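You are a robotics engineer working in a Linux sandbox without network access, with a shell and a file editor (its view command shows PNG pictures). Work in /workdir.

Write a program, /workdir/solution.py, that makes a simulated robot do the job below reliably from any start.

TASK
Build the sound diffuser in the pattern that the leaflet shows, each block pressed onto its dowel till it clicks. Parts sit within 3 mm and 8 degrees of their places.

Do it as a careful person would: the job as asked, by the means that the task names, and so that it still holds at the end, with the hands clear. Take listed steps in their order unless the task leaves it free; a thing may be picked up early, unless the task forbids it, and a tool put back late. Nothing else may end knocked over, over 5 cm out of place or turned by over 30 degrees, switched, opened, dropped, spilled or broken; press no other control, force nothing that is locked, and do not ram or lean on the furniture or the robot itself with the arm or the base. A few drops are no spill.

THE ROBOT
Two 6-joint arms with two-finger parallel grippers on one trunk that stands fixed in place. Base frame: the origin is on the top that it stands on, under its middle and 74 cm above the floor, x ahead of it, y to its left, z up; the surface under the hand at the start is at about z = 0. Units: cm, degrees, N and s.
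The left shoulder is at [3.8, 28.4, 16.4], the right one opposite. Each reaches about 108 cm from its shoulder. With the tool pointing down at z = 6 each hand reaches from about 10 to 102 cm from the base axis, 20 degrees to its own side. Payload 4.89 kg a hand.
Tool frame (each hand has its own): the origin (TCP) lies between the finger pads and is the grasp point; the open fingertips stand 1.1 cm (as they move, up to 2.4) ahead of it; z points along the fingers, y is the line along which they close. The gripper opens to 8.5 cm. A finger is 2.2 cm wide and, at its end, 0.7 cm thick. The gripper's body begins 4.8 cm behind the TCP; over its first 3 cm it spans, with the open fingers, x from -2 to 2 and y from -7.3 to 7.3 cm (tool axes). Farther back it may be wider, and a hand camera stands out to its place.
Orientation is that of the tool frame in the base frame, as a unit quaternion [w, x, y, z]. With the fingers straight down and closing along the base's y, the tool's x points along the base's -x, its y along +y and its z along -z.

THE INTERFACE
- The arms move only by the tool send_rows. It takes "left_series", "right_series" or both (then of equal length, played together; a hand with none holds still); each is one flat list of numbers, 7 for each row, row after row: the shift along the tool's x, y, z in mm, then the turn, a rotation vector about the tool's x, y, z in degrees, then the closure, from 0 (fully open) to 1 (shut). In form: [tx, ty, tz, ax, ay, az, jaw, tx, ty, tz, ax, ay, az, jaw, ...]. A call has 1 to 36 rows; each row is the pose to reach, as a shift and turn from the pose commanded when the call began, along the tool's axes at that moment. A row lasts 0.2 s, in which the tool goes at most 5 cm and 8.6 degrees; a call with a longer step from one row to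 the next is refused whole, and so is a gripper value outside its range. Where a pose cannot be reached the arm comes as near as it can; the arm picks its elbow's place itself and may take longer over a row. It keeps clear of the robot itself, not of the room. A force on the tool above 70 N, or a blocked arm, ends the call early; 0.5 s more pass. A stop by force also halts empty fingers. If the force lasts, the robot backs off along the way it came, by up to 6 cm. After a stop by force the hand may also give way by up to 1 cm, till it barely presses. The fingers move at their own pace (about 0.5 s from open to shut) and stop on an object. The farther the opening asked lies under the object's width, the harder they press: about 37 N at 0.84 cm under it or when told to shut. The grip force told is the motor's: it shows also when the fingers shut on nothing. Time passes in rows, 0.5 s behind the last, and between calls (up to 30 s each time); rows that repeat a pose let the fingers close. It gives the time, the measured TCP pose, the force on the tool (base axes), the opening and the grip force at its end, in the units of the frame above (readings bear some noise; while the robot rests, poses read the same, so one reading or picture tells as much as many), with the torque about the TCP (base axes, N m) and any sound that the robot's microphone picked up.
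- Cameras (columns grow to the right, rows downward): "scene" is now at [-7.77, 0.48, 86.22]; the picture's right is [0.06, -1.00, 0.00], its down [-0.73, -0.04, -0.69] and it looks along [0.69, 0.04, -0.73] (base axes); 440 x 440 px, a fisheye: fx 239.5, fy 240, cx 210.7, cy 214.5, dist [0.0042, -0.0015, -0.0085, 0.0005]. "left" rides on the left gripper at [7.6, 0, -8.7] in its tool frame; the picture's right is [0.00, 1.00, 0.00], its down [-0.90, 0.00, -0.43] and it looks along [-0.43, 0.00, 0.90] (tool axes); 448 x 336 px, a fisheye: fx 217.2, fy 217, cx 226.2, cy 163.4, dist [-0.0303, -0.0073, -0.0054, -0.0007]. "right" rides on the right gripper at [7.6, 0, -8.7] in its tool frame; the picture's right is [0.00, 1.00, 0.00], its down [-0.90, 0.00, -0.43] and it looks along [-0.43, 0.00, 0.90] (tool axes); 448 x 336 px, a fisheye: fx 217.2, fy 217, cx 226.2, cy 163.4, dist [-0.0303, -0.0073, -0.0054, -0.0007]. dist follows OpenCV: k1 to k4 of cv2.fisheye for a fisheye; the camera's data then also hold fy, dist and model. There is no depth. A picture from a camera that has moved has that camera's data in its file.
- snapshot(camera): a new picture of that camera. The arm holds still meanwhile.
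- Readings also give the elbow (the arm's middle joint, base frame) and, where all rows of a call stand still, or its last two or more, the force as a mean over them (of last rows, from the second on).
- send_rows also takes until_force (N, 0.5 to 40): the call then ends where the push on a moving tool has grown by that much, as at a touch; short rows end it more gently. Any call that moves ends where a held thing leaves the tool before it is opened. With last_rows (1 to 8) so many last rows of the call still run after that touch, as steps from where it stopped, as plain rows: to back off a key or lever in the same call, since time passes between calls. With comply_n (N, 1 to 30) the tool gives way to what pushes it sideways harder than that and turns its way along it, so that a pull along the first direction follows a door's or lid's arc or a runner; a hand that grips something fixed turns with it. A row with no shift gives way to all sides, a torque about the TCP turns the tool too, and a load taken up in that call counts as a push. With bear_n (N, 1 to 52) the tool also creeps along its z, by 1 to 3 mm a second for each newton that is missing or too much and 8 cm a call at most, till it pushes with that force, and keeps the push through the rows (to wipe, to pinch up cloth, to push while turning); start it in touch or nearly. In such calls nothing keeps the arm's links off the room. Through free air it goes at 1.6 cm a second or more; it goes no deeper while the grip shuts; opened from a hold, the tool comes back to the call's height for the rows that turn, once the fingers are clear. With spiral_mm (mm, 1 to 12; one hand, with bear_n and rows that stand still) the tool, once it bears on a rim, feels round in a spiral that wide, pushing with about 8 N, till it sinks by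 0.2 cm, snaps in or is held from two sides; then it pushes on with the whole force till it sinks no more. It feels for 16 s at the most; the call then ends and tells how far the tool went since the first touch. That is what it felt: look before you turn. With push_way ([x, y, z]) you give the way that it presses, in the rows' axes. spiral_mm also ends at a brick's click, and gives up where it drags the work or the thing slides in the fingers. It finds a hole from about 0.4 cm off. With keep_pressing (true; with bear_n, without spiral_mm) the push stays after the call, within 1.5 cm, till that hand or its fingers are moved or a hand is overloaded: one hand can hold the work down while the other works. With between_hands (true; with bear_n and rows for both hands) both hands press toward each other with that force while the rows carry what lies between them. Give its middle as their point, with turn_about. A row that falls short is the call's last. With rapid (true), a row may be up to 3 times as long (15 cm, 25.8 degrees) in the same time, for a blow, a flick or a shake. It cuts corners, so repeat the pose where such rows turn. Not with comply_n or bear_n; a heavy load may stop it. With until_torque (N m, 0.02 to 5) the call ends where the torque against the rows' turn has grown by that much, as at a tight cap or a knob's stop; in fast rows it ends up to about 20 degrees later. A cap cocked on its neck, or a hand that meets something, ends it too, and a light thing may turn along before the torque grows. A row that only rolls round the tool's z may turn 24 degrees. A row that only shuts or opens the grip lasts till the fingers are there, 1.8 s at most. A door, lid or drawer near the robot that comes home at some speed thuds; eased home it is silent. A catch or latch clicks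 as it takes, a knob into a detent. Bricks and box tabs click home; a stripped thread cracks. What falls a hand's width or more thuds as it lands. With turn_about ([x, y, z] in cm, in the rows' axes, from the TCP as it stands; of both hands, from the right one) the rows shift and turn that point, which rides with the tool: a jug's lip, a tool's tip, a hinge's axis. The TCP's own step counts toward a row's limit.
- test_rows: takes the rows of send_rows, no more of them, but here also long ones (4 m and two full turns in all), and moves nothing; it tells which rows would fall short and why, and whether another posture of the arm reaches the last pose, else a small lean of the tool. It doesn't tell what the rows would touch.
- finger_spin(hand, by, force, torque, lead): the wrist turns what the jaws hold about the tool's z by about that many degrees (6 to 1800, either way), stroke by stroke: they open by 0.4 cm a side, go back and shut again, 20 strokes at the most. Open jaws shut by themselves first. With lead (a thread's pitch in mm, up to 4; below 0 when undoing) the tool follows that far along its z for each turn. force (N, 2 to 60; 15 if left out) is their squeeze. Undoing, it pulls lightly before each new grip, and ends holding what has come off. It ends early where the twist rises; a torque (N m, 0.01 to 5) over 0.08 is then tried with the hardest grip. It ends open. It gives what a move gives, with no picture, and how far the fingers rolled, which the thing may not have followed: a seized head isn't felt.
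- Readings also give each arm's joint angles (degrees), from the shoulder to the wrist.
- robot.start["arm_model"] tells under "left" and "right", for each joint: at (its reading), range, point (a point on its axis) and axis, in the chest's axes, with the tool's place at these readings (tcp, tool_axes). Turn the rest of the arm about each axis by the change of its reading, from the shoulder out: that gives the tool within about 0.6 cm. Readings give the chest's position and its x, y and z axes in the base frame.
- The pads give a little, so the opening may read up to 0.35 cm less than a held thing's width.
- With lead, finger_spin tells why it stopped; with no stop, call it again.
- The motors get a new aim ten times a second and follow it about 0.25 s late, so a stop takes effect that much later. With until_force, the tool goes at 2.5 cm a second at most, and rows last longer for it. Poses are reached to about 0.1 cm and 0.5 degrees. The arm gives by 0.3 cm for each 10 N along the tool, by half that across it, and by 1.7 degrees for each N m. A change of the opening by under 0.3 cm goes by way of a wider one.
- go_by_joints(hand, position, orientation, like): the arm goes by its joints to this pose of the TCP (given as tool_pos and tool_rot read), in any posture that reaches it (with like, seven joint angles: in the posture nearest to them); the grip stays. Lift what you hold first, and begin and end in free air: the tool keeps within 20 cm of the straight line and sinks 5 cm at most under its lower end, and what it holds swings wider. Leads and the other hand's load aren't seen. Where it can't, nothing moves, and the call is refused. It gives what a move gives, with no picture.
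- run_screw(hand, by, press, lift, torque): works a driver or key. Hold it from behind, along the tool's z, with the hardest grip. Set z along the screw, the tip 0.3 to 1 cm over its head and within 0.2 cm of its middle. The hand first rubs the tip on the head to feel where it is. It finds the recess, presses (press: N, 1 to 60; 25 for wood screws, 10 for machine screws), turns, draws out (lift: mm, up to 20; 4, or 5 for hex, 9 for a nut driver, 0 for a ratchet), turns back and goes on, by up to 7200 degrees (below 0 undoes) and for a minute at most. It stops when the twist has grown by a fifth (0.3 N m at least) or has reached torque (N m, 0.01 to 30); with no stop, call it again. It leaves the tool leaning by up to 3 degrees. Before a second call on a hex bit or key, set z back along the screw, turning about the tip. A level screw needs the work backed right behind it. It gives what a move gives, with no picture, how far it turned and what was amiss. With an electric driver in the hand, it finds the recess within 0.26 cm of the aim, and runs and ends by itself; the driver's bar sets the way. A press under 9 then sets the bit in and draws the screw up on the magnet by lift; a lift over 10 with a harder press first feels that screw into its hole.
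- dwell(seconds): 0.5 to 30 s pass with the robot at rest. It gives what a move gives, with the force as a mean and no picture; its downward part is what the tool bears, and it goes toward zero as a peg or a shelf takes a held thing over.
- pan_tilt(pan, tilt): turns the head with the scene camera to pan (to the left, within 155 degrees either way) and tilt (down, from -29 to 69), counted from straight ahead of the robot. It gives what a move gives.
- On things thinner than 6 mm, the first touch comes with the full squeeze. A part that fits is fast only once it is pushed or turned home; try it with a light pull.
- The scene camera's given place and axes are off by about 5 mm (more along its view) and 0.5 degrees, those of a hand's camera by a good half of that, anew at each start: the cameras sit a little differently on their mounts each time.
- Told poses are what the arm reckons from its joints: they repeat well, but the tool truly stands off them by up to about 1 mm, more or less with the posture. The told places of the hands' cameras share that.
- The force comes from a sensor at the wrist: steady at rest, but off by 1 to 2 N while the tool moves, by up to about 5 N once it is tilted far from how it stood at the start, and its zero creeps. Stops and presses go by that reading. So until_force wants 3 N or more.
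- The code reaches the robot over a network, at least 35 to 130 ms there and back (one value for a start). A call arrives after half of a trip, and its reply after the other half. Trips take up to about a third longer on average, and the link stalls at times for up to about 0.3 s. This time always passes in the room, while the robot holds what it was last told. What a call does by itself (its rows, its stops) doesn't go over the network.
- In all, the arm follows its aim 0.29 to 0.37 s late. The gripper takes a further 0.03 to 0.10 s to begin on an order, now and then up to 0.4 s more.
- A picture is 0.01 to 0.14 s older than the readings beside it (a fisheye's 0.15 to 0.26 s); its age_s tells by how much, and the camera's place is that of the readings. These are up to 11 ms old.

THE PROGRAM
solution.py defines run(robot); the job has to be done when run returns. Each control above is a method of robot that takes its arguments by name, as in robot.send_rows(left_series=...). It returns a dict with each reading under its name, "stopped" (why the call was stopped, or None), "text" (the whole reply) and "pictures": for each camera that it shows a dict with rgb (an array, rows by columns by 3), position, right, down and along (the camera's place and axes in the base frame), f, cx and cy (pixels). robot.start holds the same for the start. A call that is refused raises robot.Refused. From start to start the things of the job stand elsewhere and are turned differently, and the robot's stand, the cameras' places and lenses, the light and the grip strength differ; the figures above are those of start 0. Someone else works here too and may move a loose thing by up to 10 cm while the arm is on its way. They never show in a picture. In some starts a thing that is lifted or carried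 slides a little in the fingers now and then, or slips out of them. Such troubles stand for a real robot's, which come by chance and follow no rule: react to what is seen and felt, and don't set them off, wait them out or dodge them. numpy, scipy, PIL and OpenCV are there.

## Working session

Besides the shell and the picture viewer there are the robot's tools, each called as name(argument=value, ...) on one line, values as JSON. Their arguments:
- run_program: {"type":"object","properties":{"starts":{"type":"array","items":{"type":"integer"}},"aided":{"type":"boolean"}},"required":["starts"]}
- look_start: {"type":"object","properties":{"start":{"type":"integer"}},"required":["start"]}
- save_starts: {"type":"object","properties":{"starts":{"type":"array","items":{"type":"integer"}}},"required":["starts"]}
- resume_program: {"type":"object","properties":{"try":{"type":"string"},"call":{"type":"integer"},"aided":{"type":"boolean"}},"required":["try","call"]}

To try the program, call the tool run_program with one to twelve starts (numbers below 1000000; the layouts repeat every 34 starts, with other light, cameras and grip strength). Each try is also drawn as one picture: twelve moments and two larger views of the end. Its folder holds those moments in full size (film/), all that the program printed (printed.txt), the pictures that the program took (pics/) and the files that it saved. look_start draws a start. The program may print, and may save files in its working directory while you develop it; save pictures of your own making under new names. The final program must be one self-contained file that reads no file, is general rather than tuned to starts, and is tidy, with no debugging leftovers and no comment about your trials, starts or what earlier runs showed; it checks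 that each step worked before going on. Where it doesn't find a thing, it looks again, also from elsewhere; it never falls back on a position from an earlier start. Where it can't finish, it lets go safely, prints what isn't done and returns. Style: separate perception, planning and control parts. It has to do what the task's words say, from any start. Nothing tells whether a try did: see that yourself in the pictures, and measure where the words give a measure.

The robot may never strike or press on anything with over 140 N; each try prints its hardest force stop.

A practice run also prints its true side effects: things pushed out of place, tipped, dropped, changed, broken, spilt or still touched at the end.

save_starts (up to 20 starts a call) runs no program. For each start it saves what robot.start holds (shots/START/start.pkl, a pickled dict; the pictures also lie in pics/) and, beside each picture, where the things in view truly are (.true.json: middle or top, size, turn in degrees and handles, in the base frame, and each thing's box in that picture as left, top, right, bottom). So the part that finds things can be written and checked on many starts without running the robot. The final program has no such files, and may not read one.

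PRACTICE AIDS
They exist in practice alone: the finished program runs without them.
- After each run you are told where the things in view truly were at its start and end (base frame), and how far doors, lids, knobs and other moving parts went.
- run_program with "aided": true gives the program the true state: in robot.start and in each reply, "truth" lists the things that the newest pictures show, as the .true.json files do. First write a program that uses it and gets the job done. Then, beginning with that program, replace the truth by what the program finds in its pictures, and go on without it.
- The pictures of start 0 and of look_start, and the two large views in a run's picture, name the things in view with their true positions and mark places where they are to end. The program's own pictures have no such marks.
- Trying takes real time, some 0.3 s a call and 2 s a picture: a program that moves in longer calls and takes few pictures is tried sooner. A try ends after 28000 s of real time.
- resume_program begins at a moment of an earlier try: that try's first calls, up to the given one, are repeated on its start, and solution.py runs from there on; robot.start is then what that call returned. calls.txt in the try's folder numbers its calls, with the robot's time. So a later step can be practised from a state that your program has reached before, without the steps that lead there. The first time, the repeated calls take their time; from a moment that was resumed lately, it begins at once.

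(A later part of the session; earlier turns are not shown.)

View /workdir/v/c630b.png

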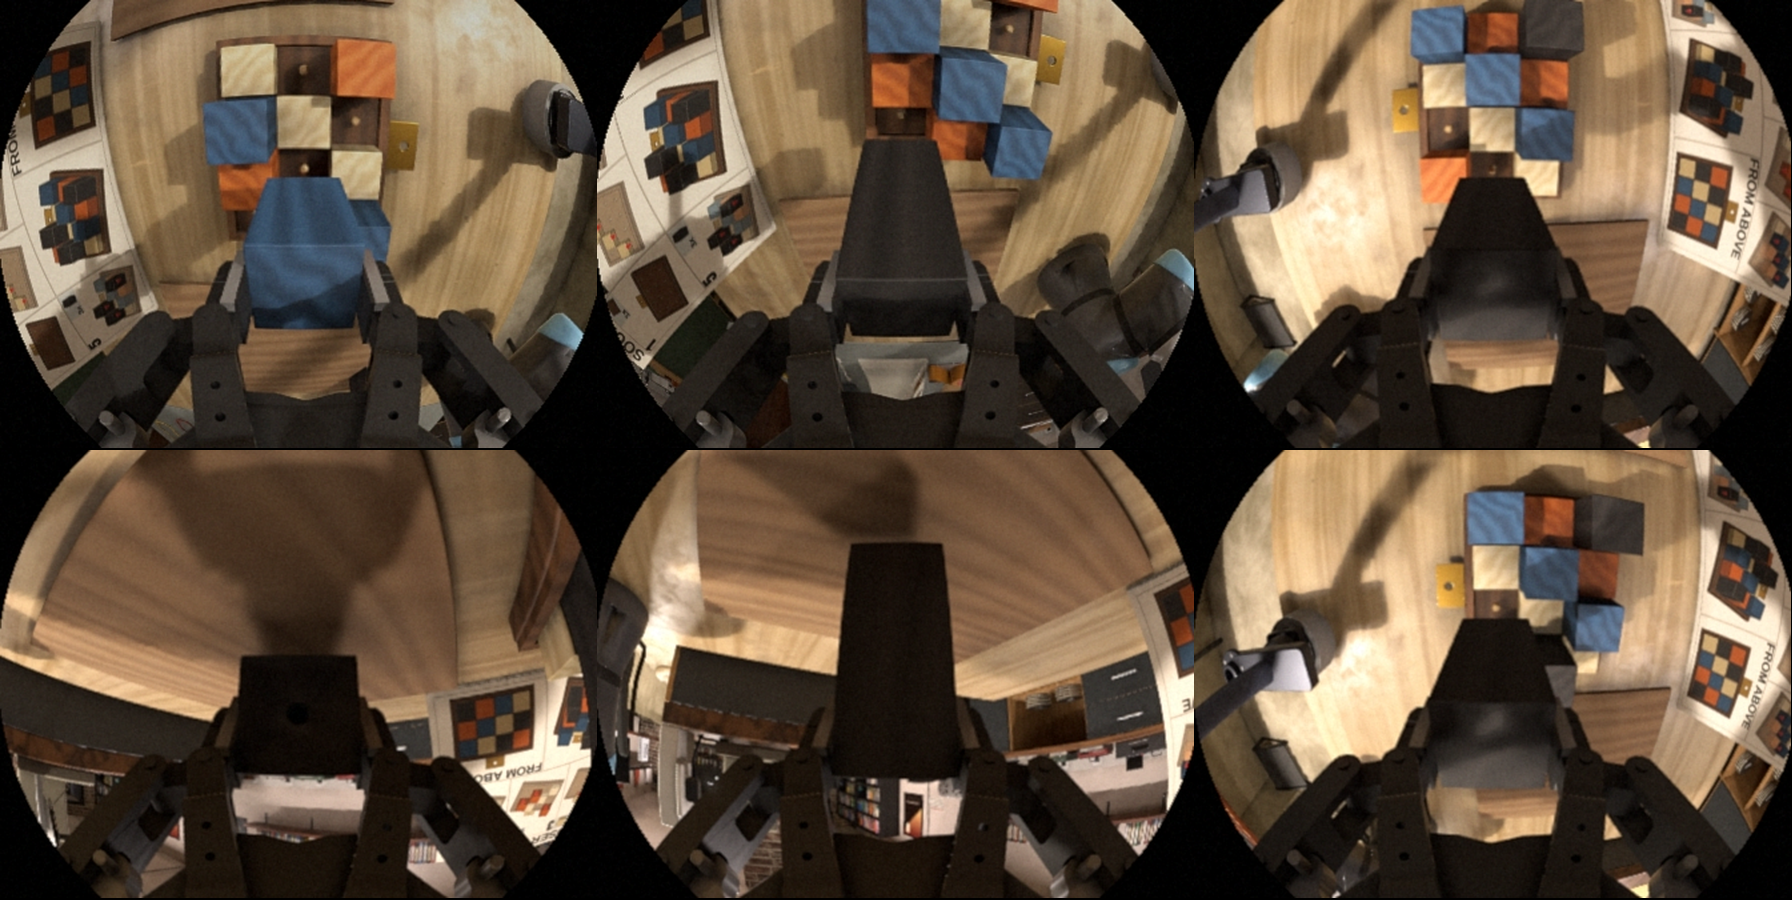

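```bash
cd /workdir; sed -n 1,430p solution.py
```

```text
"""Builds the sound diffuser: twelve blocks go onto the dowels of the frame, as the leaflet shows.

Parts: geometry, the robot's model, the world model, perception, planning, control, and the job itself.
Units are cm, degrees and N, in the base frame.
"""
import contextlib
import functools
import itertools
import re
from dataclasses import dataclass

import cv2
import numpy as np
from scipy import ndimage
from scipy.optimize import least_squares
from scipy.spatial.transform import Rotation

# ======================================================================================
# Geometry
# ======================================================================================
X, Y, Z = np.eye(3)
DOWN = np.diag([-1.0, 1.0, -1.0])  # tool axes with the fingers straight down


def unit(v):
    v = np.asarray(v, float)
    return v / (np.linalg.norm(v, axis=-1, keepdims=True) + 1e-12)


def turn(axis, degrees):
    """Rotation matrix about an axis."""
    return Rotation.from_rotvec(unit(axis) * np.radians(degrees)).as_matrix()


def rotvec(R):
    """Rotation vector of a matrix, in degrees."""
    return Rotation.from_matrix(R).as_rotvec(degrees=True)


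def heading(v):
    return float(np.degrees(np.arctan2(v[1], v[0])))


def angle_between(a, b):
    return float(np.degrees(np.arccos(np.clip(unit(a) @ unit(b), -1, 1))))


def pose(R=np.eye(3), p=(0, 0, 0)):
    """A pose is a 4 x 4 matrix."""
    T = np.eye(4)
    T[:3, :3], T[:3, 3] = R, p
    return T


def flat_pose(x, y, yaw, z=0.0):
    return pose(turn(Z, yaw), (x, y, z))


def inverse(T):
    return pose(T[:3, :3].T, -T[:3, :3].T @ T[:3, 3])


def shifted(T, by):
    return pose(T[:3, :3], T[:3, 3] + by)


def apply(T, points):
    return np.asarray(points, float) @ T[:3, :3].T + T[:3, 3]


def gap(A, B):
    """Distance (cm) and angle (degrees) between two poses."""
    return np.linalg.norm(A[:3, 3] - B[:3, 3]), np.linalg.norm(rotvec(A[:3, :3].T @ B[:3, :3]))


def blend(A, B, s):
    """The pose a share s of the straight way from A to B."""
    step = Rotation.from_rotvec(s * rotvec(A[:3, :3].T @ B[:3, :3]), degrees=True).as_matrix()
    return pose(A[:3, :3] @ step, A[:3, 3] + s * (B[:3, 3] - A[:3, 3]))


def straight(A, B, cm=1.5, degrees=5.0):
    """Poses on the straight way from A to B, without A."""
    distance, angle = gap(A, B)
    n = max(1, int(np.ceil(max(distance / cm, angle / degrees))))
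    return [blend(A, B, (i + 1) / n) for i in range(n)]


def grid(*axes):
    """All combinations of the given values, one for each row."""
    return np.stack(np.meshgrid(*axes, indexing="ij"), -1).reshape(-1, len(axes)).astype(float)


def compass(n):
    """n level unit vectors, evenly spread."""
    angles = np.arange(n) * 2 * np.pi / n
    return np.stack([np.cos(angles), np.sin(angles), 0 * angles], -1)


def turn_onto(a, b):
    """The least rotation that takes the direction a to b."""
    return turn(np.cross(a, b) + 1e-9 * X, angle_between(a, b))


CORNERS = grid([-1, 1], [-1, 1], [-1, 1])


class Box:
    def __init__(self, T, size):
        self.T, self.half = T, np.asarray(size, float) / 2

    @staticmethod
    def between(low, high):
        return Box(pose(p=np.add(low, high) / 2), np.subtract(high, low))

    @property
    def centre(self):
        return self.T[:3, 3]

    def corners(self):
        return apply(self.T, CORNERS * self.half)

    def distance(self, points):
        """Signed distance of points from the surface."""
        d = np.abs((points - self.centre) @ self.T[:3, :3]) - self.half
        return np.linalg.norm(np.maximum(d, 0), axis=-1) + np.minimum(d.max(-1), 0)

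    def hides(self, eye, points, grow=0.0):
        """Whether the box stands between the eye and each point."""
        R = self.T[:3, :3]
        origin, way = (eye - self.centre) @ R, (points - eye) @ R
        way = np.where(np.abs(way) < 1e-9, 1e-9, way)
        a, b = (-self.half - grow - origin) / way, (self.half + grow - origin) / way
        enter, leave = np.minimum(a, b).max(-1), np.maximum(a, b).min(-1)
        return (enter < leave) & (leave > 0) & (enter < 1)


def bead(a, b, radius, spacing=None):
    """Spheres (x, y, z, r) along a segment; a and b may be stacks of points."""
    a, b = np.asarray(a, float), np.asarray(b, float)
    length = np.linalg.norm(b - a, axis=-1).max()
    s = np.linspace(0, 1, int(np.ceil(length / (spacing or radius) - 1e-6)) + 1)[:, None]
    centres = a[..., None, :] + s * (b - a)[..., None, :]
    return np.concatenate([centres, np.full(centres.shape[:-1] + (1,), radius)], -1)


def grown(spheres, by):
    return spheres + (0, 0, 0, by)


def sphere_gap(a, b):
    """Least gap between two sets of spheres, or between those of two stacks."""
    squares = ((a[..., :3] ** 2).sum(-1)[..., :, None] + (b[..., :3] ** 2).sum(-1)[..., None, :]
               - 2 * a[..., :3] @ np.swapaxes(b[..., :3], -1, -2))
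    return (np.sqrt(np.abs(squares)) - a[..., :, None, 3] - b[..., None, :, 3]).min((-1, -2))


def moved_spheres(T, spheres):
    """Spheres carried by a pose, or by each of a stack of poses."""
    centres = spheres[:, :3] @ np.swapaxes(T[..., :3, :3], -1, -2) + T[..., None, :3, 3]
    radii = np.broadcast_to(spheres[:, 3:], centres.shape[:-1] + (1,))
    return np.concatenate([centres, radii], -1)


# ======================================================================================
# The robot's shape and kinematics
# ======================================================================================
SIDES = {"left": 1.0, "right": -1.0}
CAMERA_AT = np.array([7.6, 0.0, -8.7])  # in the tool frame
FULL_OPENING = 8.5
SHOULDER_RADIUS = 8.65
BULK = (2.2, 3.4, 1.4, 1.0)  # by this much the shoulder, upper arm, forearm and wrist are stouter than they look
FOOT_BULK = 1.9


def tip_lead(opening):
    """How far the fingertips stand ahead of the TCP; the fingers swing on 5.7 cm links."""
    return 1.1 + np.sqrt(5.715 ** 2 - (3.76 - (FULL_OPENING - opening) / 2) ** 2) - 4.3


@functools.lru_cache(maxsize=None)
def gripper_spheres(opening):
    """Spheres that cover the gripper and its camera, in the tool frame: (pads), (all else)."""
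    half, tip = opening / 2, tip_lead(opening)
    crank = (5.5 + 0.1 * opening, -5.7 - 0.3 * opening)
    pads, rest = [], [bead((0, 0, -13.5), (0, 0, -16), 4.0), bead((4.5, 0, -11.5), (6.5, 0, -10.7), 0.9),
                      [(8.15, 0, -9.9, 2.0)]]
    for s in (-1, 1):
        for x in (-0.7, 0, 0.7):
            pads.append(bead((x, s * (half + 0.4), tip - 0.4), (x, s * (half + 0.55), tip - 3.6), 0.42, 0.8))
        for x in (-1, 1):
            rest.append(bead((0.6 * x, s * (half + 1.0), tip - 4.4), (0.6 * x, s * (half + 2.1), tip - 5.0), 0.85, 1.3))
            rest.append(bead((0.6 * x, s * (half + 2.1), tip - 6.2), (0.6 * x, s * crank[0], crank[1]), 0.9, 1.5))
            rest.append(bead((1.3 * x, s * (half + 0.7), tip - 4.7), (1.3 * x, s * 1.3, -7.6), 0.7, 1.5))
        rest.append([(0, s * 1.0, -6.3, 1.5), (0, s * 4.5, -8.2, 1.2)])
        rest.append(bead((s * 1.3, -2.4, -7.3), (s * 1.3, 2.4, -7.3), 1.3, 1.6))
    for radius, z in ((2.1, -9.0), (2.5, -11.0)):
        rest.append(np.column_stack([radius * compass(8) + z * Z, np.full(8, 1.5)]))
    return np.concatenate(pads), np.concatenate(rest)


MAST = np.concatenate([np.column_stack([3.1 * compass(8) + 1.5 * Z, np.full(8, 2.1)]), [(0, 0, 5.5, 4.0), (-6.5, 0, 9, 3.5)],
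                       bead((0, 0, 12), (-9, 0, 78), 2.2, 3.0)])
BRACKET = Box.between((-6.5, -2.6, 9.0), (7.2, 2.6, 10.5))  # the plate that overhangs the mast's foot
BRACKET_SPHERES = np.concatenate([bead((-5, y, 9.75), (6.2, y, 9.75), 1.4) for y in (-1.5, 0, 1.5)])


class Arm:
    """Closed-form kinematics of one arm, with the elbow up and the wrist bent down."""

    def __init__(self, side, start):
        model = start["arm_model"][side]
        point, axis = np.array(model["point"]), np.array(model["axis"])
        self.sign = SIDES[side]
        self.base = point[0] + start["chest position"]
        inward = -self.sign * unit(axis[1])
        self.shoulder_offset = (point[1] - point[0]) @ inward
        self.elbow_offset = (point[3] - point[0]) @ inward
        self.wrist_offset = (point[5] - point[0]) @ inward
        self.upper = np.linalg.norm(np.cross(point[3] - point[1], inward))
        self.fore = np.linalg.norm(point[4] - point[3])
        self.knuckle = abs((point[6] - point[5]) @ unit(axis[5]))
        self.hand = abs((np.array(model["tcp"]) - point[5]) @ unit(axis[6]))
        self.limits = np.delete(np.array(model["range"], float), 2, axis=0)
        self.foot = np.concatenate([bead(self.base - 15 * Z, self.base - 14 * Z, 7.6), bead(self.base - 10 * Z, self.base + 2 * Z, 6.0, 3)])

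    def _axes(self, q):
        """Unit vectors along the links for joint angles q (n x 6, degrees)."""
        q = np.radians(q)
        yaw = -self.sign * q[:, 0]
        out = np.stack([np.cos(yaw), np.sin(yaw), 0 * yaw], -1)
        inward = self.sign * np.cross(out, Z)

        def leaning(a):
            return np.sin(a)[:, None] * out + np.cos(a)[:, None] * Z

        pitch = q[:, 1] + q[:, 2] - q[:, 3] + np.pi / 2
        along = np.sin(q[:, 4:5]) * leaning(pitch + np.pi / 2) + np.cos(q[:, 4:5]) * inward
        return inward, leaning(q[:, 1]), leaning(q[:, 1] + q[:, 2]), leaning(pitch), along

    def forward(self, q):
        """Tool poses (n x 4 x 4) for joint angles (n x 6)."""
        inward, upper, fore, knuckle, along = self._axes(q)
        roll = np.radians(self.sign * q[:, 5:6])
        x = -np.cos(roll) * knuckle + np.sin(roll) * np.cross(along, knuckle)
        T = np.tile(np.eye(4), (len(q), 1, 1))
        T[:, :3, 0], T[:, :3, 1], T[:, :3, 2] = x, np.cross(along, x), along
        T[:, :3, 3] = (self.base + self.wrist_offset * inward + self.upper * upper + self.fore * fore
                       + self.knuckle * knuckle + self.hand * along)
        return T

    def inverse(self, T):
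        """Joint angles for tool poses, and the degrees left to the nearest limit (below 0: out of reach)."""
        T = np.asarray(T).reshape(-1, 4, 4)
        along = T[:, :3, 2]
        wrist = T[:, :3, 3] - self.hand * along - self.base
        radius = np.hypot(wrist[:, 0], wrist[:, 1])
        swing = np.arcsin(np.clip(self.wrist_offset / (radius + 1e-9), -1, 1))
        yaw = np.arctan2(wrist[:, 1], wrist[:, 0]) + self.sign * swing
        out = np.stack([np.cos(yaw), np.sin(yaw), 0 * yaw], -1)
        inward = self.sign * np.cross(out, Z)
        bend = np.arccos(np.clip((along * inward).sum(-1), -1, 1))
        pitch = np.arctan2(-along[:, 2], (along * out).sum(-1))
        knuckle = np.sin(pitch)[:, None] * out + np.cos(pitch)[:, None] * Z
        goal = wrist - self.knuckle * knuckle
        r, h = (goal * out).sum(-1), goal[:, 2]
        cosine = (r * r + h * h - self.upper ** 2 - self.fore ** 2) / (2 * self.upper * self.fore)
        elbow = np.arccos(np.clip(cosine, -1, 1))
        shoulder = np.arctan2(r, h) - np.arctan2(self.fore * np.sin(elbow), self.upper + self.fore * np.cos(elbow))
        x = T[:, :3, 0]
        roll = self.sign * np.arctan2((x * np.cross(along, knuckle)).sum(-1), -(x * knuckle).sum(-1))
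        q = np.degrees(np.stack([-self.sign * yaw, shoulder, elbow, shoulder + elbow - pitch + np.pi / 2, bend, roll], -1))
        spare = np.minimum(q - self.limits[:, 0], self.limits[:, 1] - q).min(-1)
        singular = np.stack([80 - np.degrees(swing), q[:, 2] - 12, 72 - np.abs(q[:, 4] - 90)]).min(0)
        return q, np.minimum(spare, singular)

    def links(self, q, bulk=BULK):
        """Spheres that cover the links: (shoulder), (upper arm), (forearm), (wrist)."""
        inward, upper, fore, knuckle, along = self._axes(q)
        base = np.tile(self.base, (len(q), 1))
        shoulder = base + self.shoulder_offset * inward
        top = shoulder + self.upper * upper
        elbow = base + self.elbow_offset * inward + self.upper * upper
        wrist = elbow + self.fore * fore
        cross = wrist + (self.wrist_offset - self.elbow_offset) * inward
        hub = cross + self.knuckle * knuckle
        groups = ([bead(base + 4 * inward, shoulder + 0.5 * inward, 6.2, 3)],
                  [bead(shoulder + 4 * upper, top, 5.2, 4)],
                  [bead(elbow, wrist, 3.9, 4), bead(elbow + inward, top + 1.5 * inward, 6.2, 4)],
                  [bead(wrist - 2 * inward, cross, 4.3, 3), bead(cross - 2 * knuckle, hub, 4.3, 3),
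                   bead(hub - 2 * along, hub + 8 * along, 4.3, 3)])
        return [grown(np.concatenate(group, 1), by) for group, by in zip(groups, bulk)]

    def shoulder_ball(self, yaws):
        """Where the shoulder's bulk lies for each angle of the first joint; it reaches down to the taller blocks."""
        return self.base + self.shoulder_offset * self._axes(np.pad(yaws[:, None], ((0, 0), (0, 5))))[0]

    def spheres(self, poses, opening, bulk=BULK):
        """Spheres that cover all that moves of the arm, for each of the tool's poses."""
        poses = np.reshape(poses, (-1, 4, 4))
        hand = moved_spheres(poses, np.concatenate(gripper_spheres(round(opening, 1))))
        return np.concatenate(self.links(self.inverse(poses)[0], bulk) + [hand], 1)


@dataclass
class Hand:
    T: np.ndarray  # the commanded pose
    opening: float = FULL_OPENING
    block: object = None  # what it holds
    grasp: np.ndarray = None  # the tool's pose in that block's axes
# ======================================================================================
# The things of the job
# ======================================================================================
WIDTH = 4.5
HEIGHTS = {"cream": 3.0, "orange": 5.5, "blue": 8.0, "black": 10.5}  # in the order of the leaflet's steps
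COLOURS = list(HEIGHTS)
EDGE_INSET = 0.018  # a block's edges show this far inside its nominal size
EACH = 3  # blocks of each colour
CELLS = [(row, column) for row in range(3) for column in range(4)]  # row 0 lies at the hanger
PITCH, PLATE_TOP, RIM_TOP = 4.7, 2.0, 2.3
DOWEL_RADIUS, DOWEL_EDGE, DOWEL_TOP = 0.39, 2.95, 3.2  # a chamfer lies between its edge and its top
FRAME_SIZE = (21.2, 16.5, RIM_TOP)
HANGER = Box(pose(p=(0, 9.8, 1.0)), (4.8, 3.1, 2.0))  # in the frame's own axes
BOARD_SIZE = (31.0, 28.0, 1.1)
SHEET_SIZE, SHEET_SLOPE = (42.0, 31.2), 58.0
CHART_AT, CHART_PITCH = (13.0, 5.9), 2.5  # the view from above, on the sheet
PRINTS = ((-15.2, 19.0, 4.6, 3.4), (-2.3, 6.8, 6.5, 5.3), (*CHART_AT, 5.7, 4.4))  # middle and half size of its darkest pictures
DESK_WIDTH = 121.0


def block_size(colour):
    return WIDTH, WIDTH, HEIGHTS[colour]


def cell_offset(cell):
    """Place of a cell from the middle of the grid, in pitches."""
    return np.array([cell[1] - 1.5, 1.0 - cell[0]])


def seat(cell, colour):
    """Pose of a block that sits home on its dowel, in the frame's own axes."""
    return pose(p=(*PITCH * cell_offset(cell), PLATE_TOP + HEIGHTS[colour] / 2))


class Block(Box):
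    """A loose block. Once `ends_known`, its hole lies at its own -z end."""

    def __init__(self, colour, T, support=1.0, views=()):
        super().__init__(T, block_size(colour))
        self.colour, self.support, self.views = colour, support, list(views)
        self.ends_known = self.ends_sought = self.examined = False
        self.unproven = False  # doubtful, and out of reach of a closer look: kept clear of, but not counted
        self.moves = 0  # how often the robot has set it down

    def turn_ends(self):
        self.T = self.T @ pose(turn(X, 180))

    def turns_left(self):
        """Quarter turns that bring the hole down: 0 standing, 1 lying, 2 on its head."""
        return int(np.round(angle_between(self.T[:3, 2], Z) / 90))


class World:
    def __init__(self):
        self.frame = None  # pose of the middle of the dowel grid; +y points to the hanger
        self.sheet = None  # pose of the middle of the leaflet's lower edge; z is the sheet's normal
        self.desk = None  # y of the desk's right and left edges
        self.boards, self.loose = [], []
        self.pattern, self.placed = {}, {}  # cell: colour

    def due(self):
        """The colour of the leaflet's step that is next; None when all are done."""
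        return next((colour for colour in COLOURS if list(self.placed.values()).count(colour) < EACH), None)

    def free_cells(self, colour):
        return [cell for cell in CELLS if self.pattern[cell] == colour and cell not in self.placed]

    def on_desk(self, points, inset):
        right, left = self.desk or (-99, 99)
        return (points[..., 1] > right + inset) & (points[..., 1] < left + 2 - inset)

    def board_edge(self, points):
        """Level distance from the nearest board's edge; below 0 over a board."""
        far = np.full(np.shape(points)[:-1], 99.0)
        return np.min([far] + [Box(board.T, (*BOARD_SIZE[:2], 99)).distance(points) for board in self.boards], axis=0)

    def laid_flat(self, block):
        """The nearest pose in which a block rests level on the desk or a board."""
        R = block.T[:3, :3]
        upright = np.abs(R[2]).argmax()
        floor = BOARD_SIZE[2] if self.board_edge(block.centre) < 0.5 else 0.0
        return pose(turn_onto(R[:, upright] * np.sign(R[2, upright]), Z) @ R, (*block.centre[:2], floor + block.half[upright]))

    def placed_boxes(self, frame=None):
        frame = self.frame if frame is None else frame
        return [Box(frame @ seat(cell, colour), block_size(colour)) for cell, colour in self.placed.items()]

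    def frame_boxes(self):
        """The plate, its hanger and the free dowels."""
        if self.frame is None:
            return []
        dowels = [Box(self.frame @ pose(p=(*PITCH * cell_offset(cell), DOWEL_TOP / 2)), (2 * DOWEL_RADIUS, 2 * DOWEL_RADIUS, DOWEL_TOP))
                  for cell in CELLS if cell not in self.placed]
        return [Box(self.frame @ pose(p=(0, 0, RIM_TOP / 2)), FRAME_SIZE), Box(self.frame @ HANGER.T, 2 * HANGER.half), *dowels]

    def leaflet_boxes(self):
        """The leaning sheet, and the stand behind it."""
        if self.sheet is None:
            return []
        width, length = SHEET_SIZE
        upright = self.sheet @ pose(turn(X, -SHEET_SLOPE))
        return [Box(self.sheet @ pose(p=(0, length / 2, -0.5)), (width, length, 1.0)),
                Box(upright @ pose(p=(0, 12.5, 4)), (width, 15, 8)), Box(upright @ pose(p=(0, 16.5, 9)), (width, 8, 18))]

    def keep_out(self):
        """The neighbouring benches with what stands on them, and wherever the leaflet may be till it is found."""
        right, left = self.desk or (-50, 46)
        zones = [((-20, -150, 0), (100, right, 12.5)), ((-20, -150, 0), (100, right - 5, 31)), ((2, -150, 0), (23, right - 1, 29.5)),
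                 ((-20, left + 4, 0), (100, 150, 7)), ((-20, left + 8, 0), (100, 150, 28))]
        if self.sheet is None:
            zones.append(((44, -45, 0), (100, 45, 27)))
        return [Box.between(*zone) for zone in zones]

    def standing_boxes(self):
        """All but the loose blocks."""
        return self.frame_boxes() + self.placed_boxes() + self.leaflet_boxes() + self.boards + self.keep_out() + [BRACKET]

    def screens(self, but=None):
        """What may hide something from a camera."""
        return [block for block in self.loose if block is not but] + self.placed_boxes() + self.leaflet_boxes()[:1] + [BRACKET]
```

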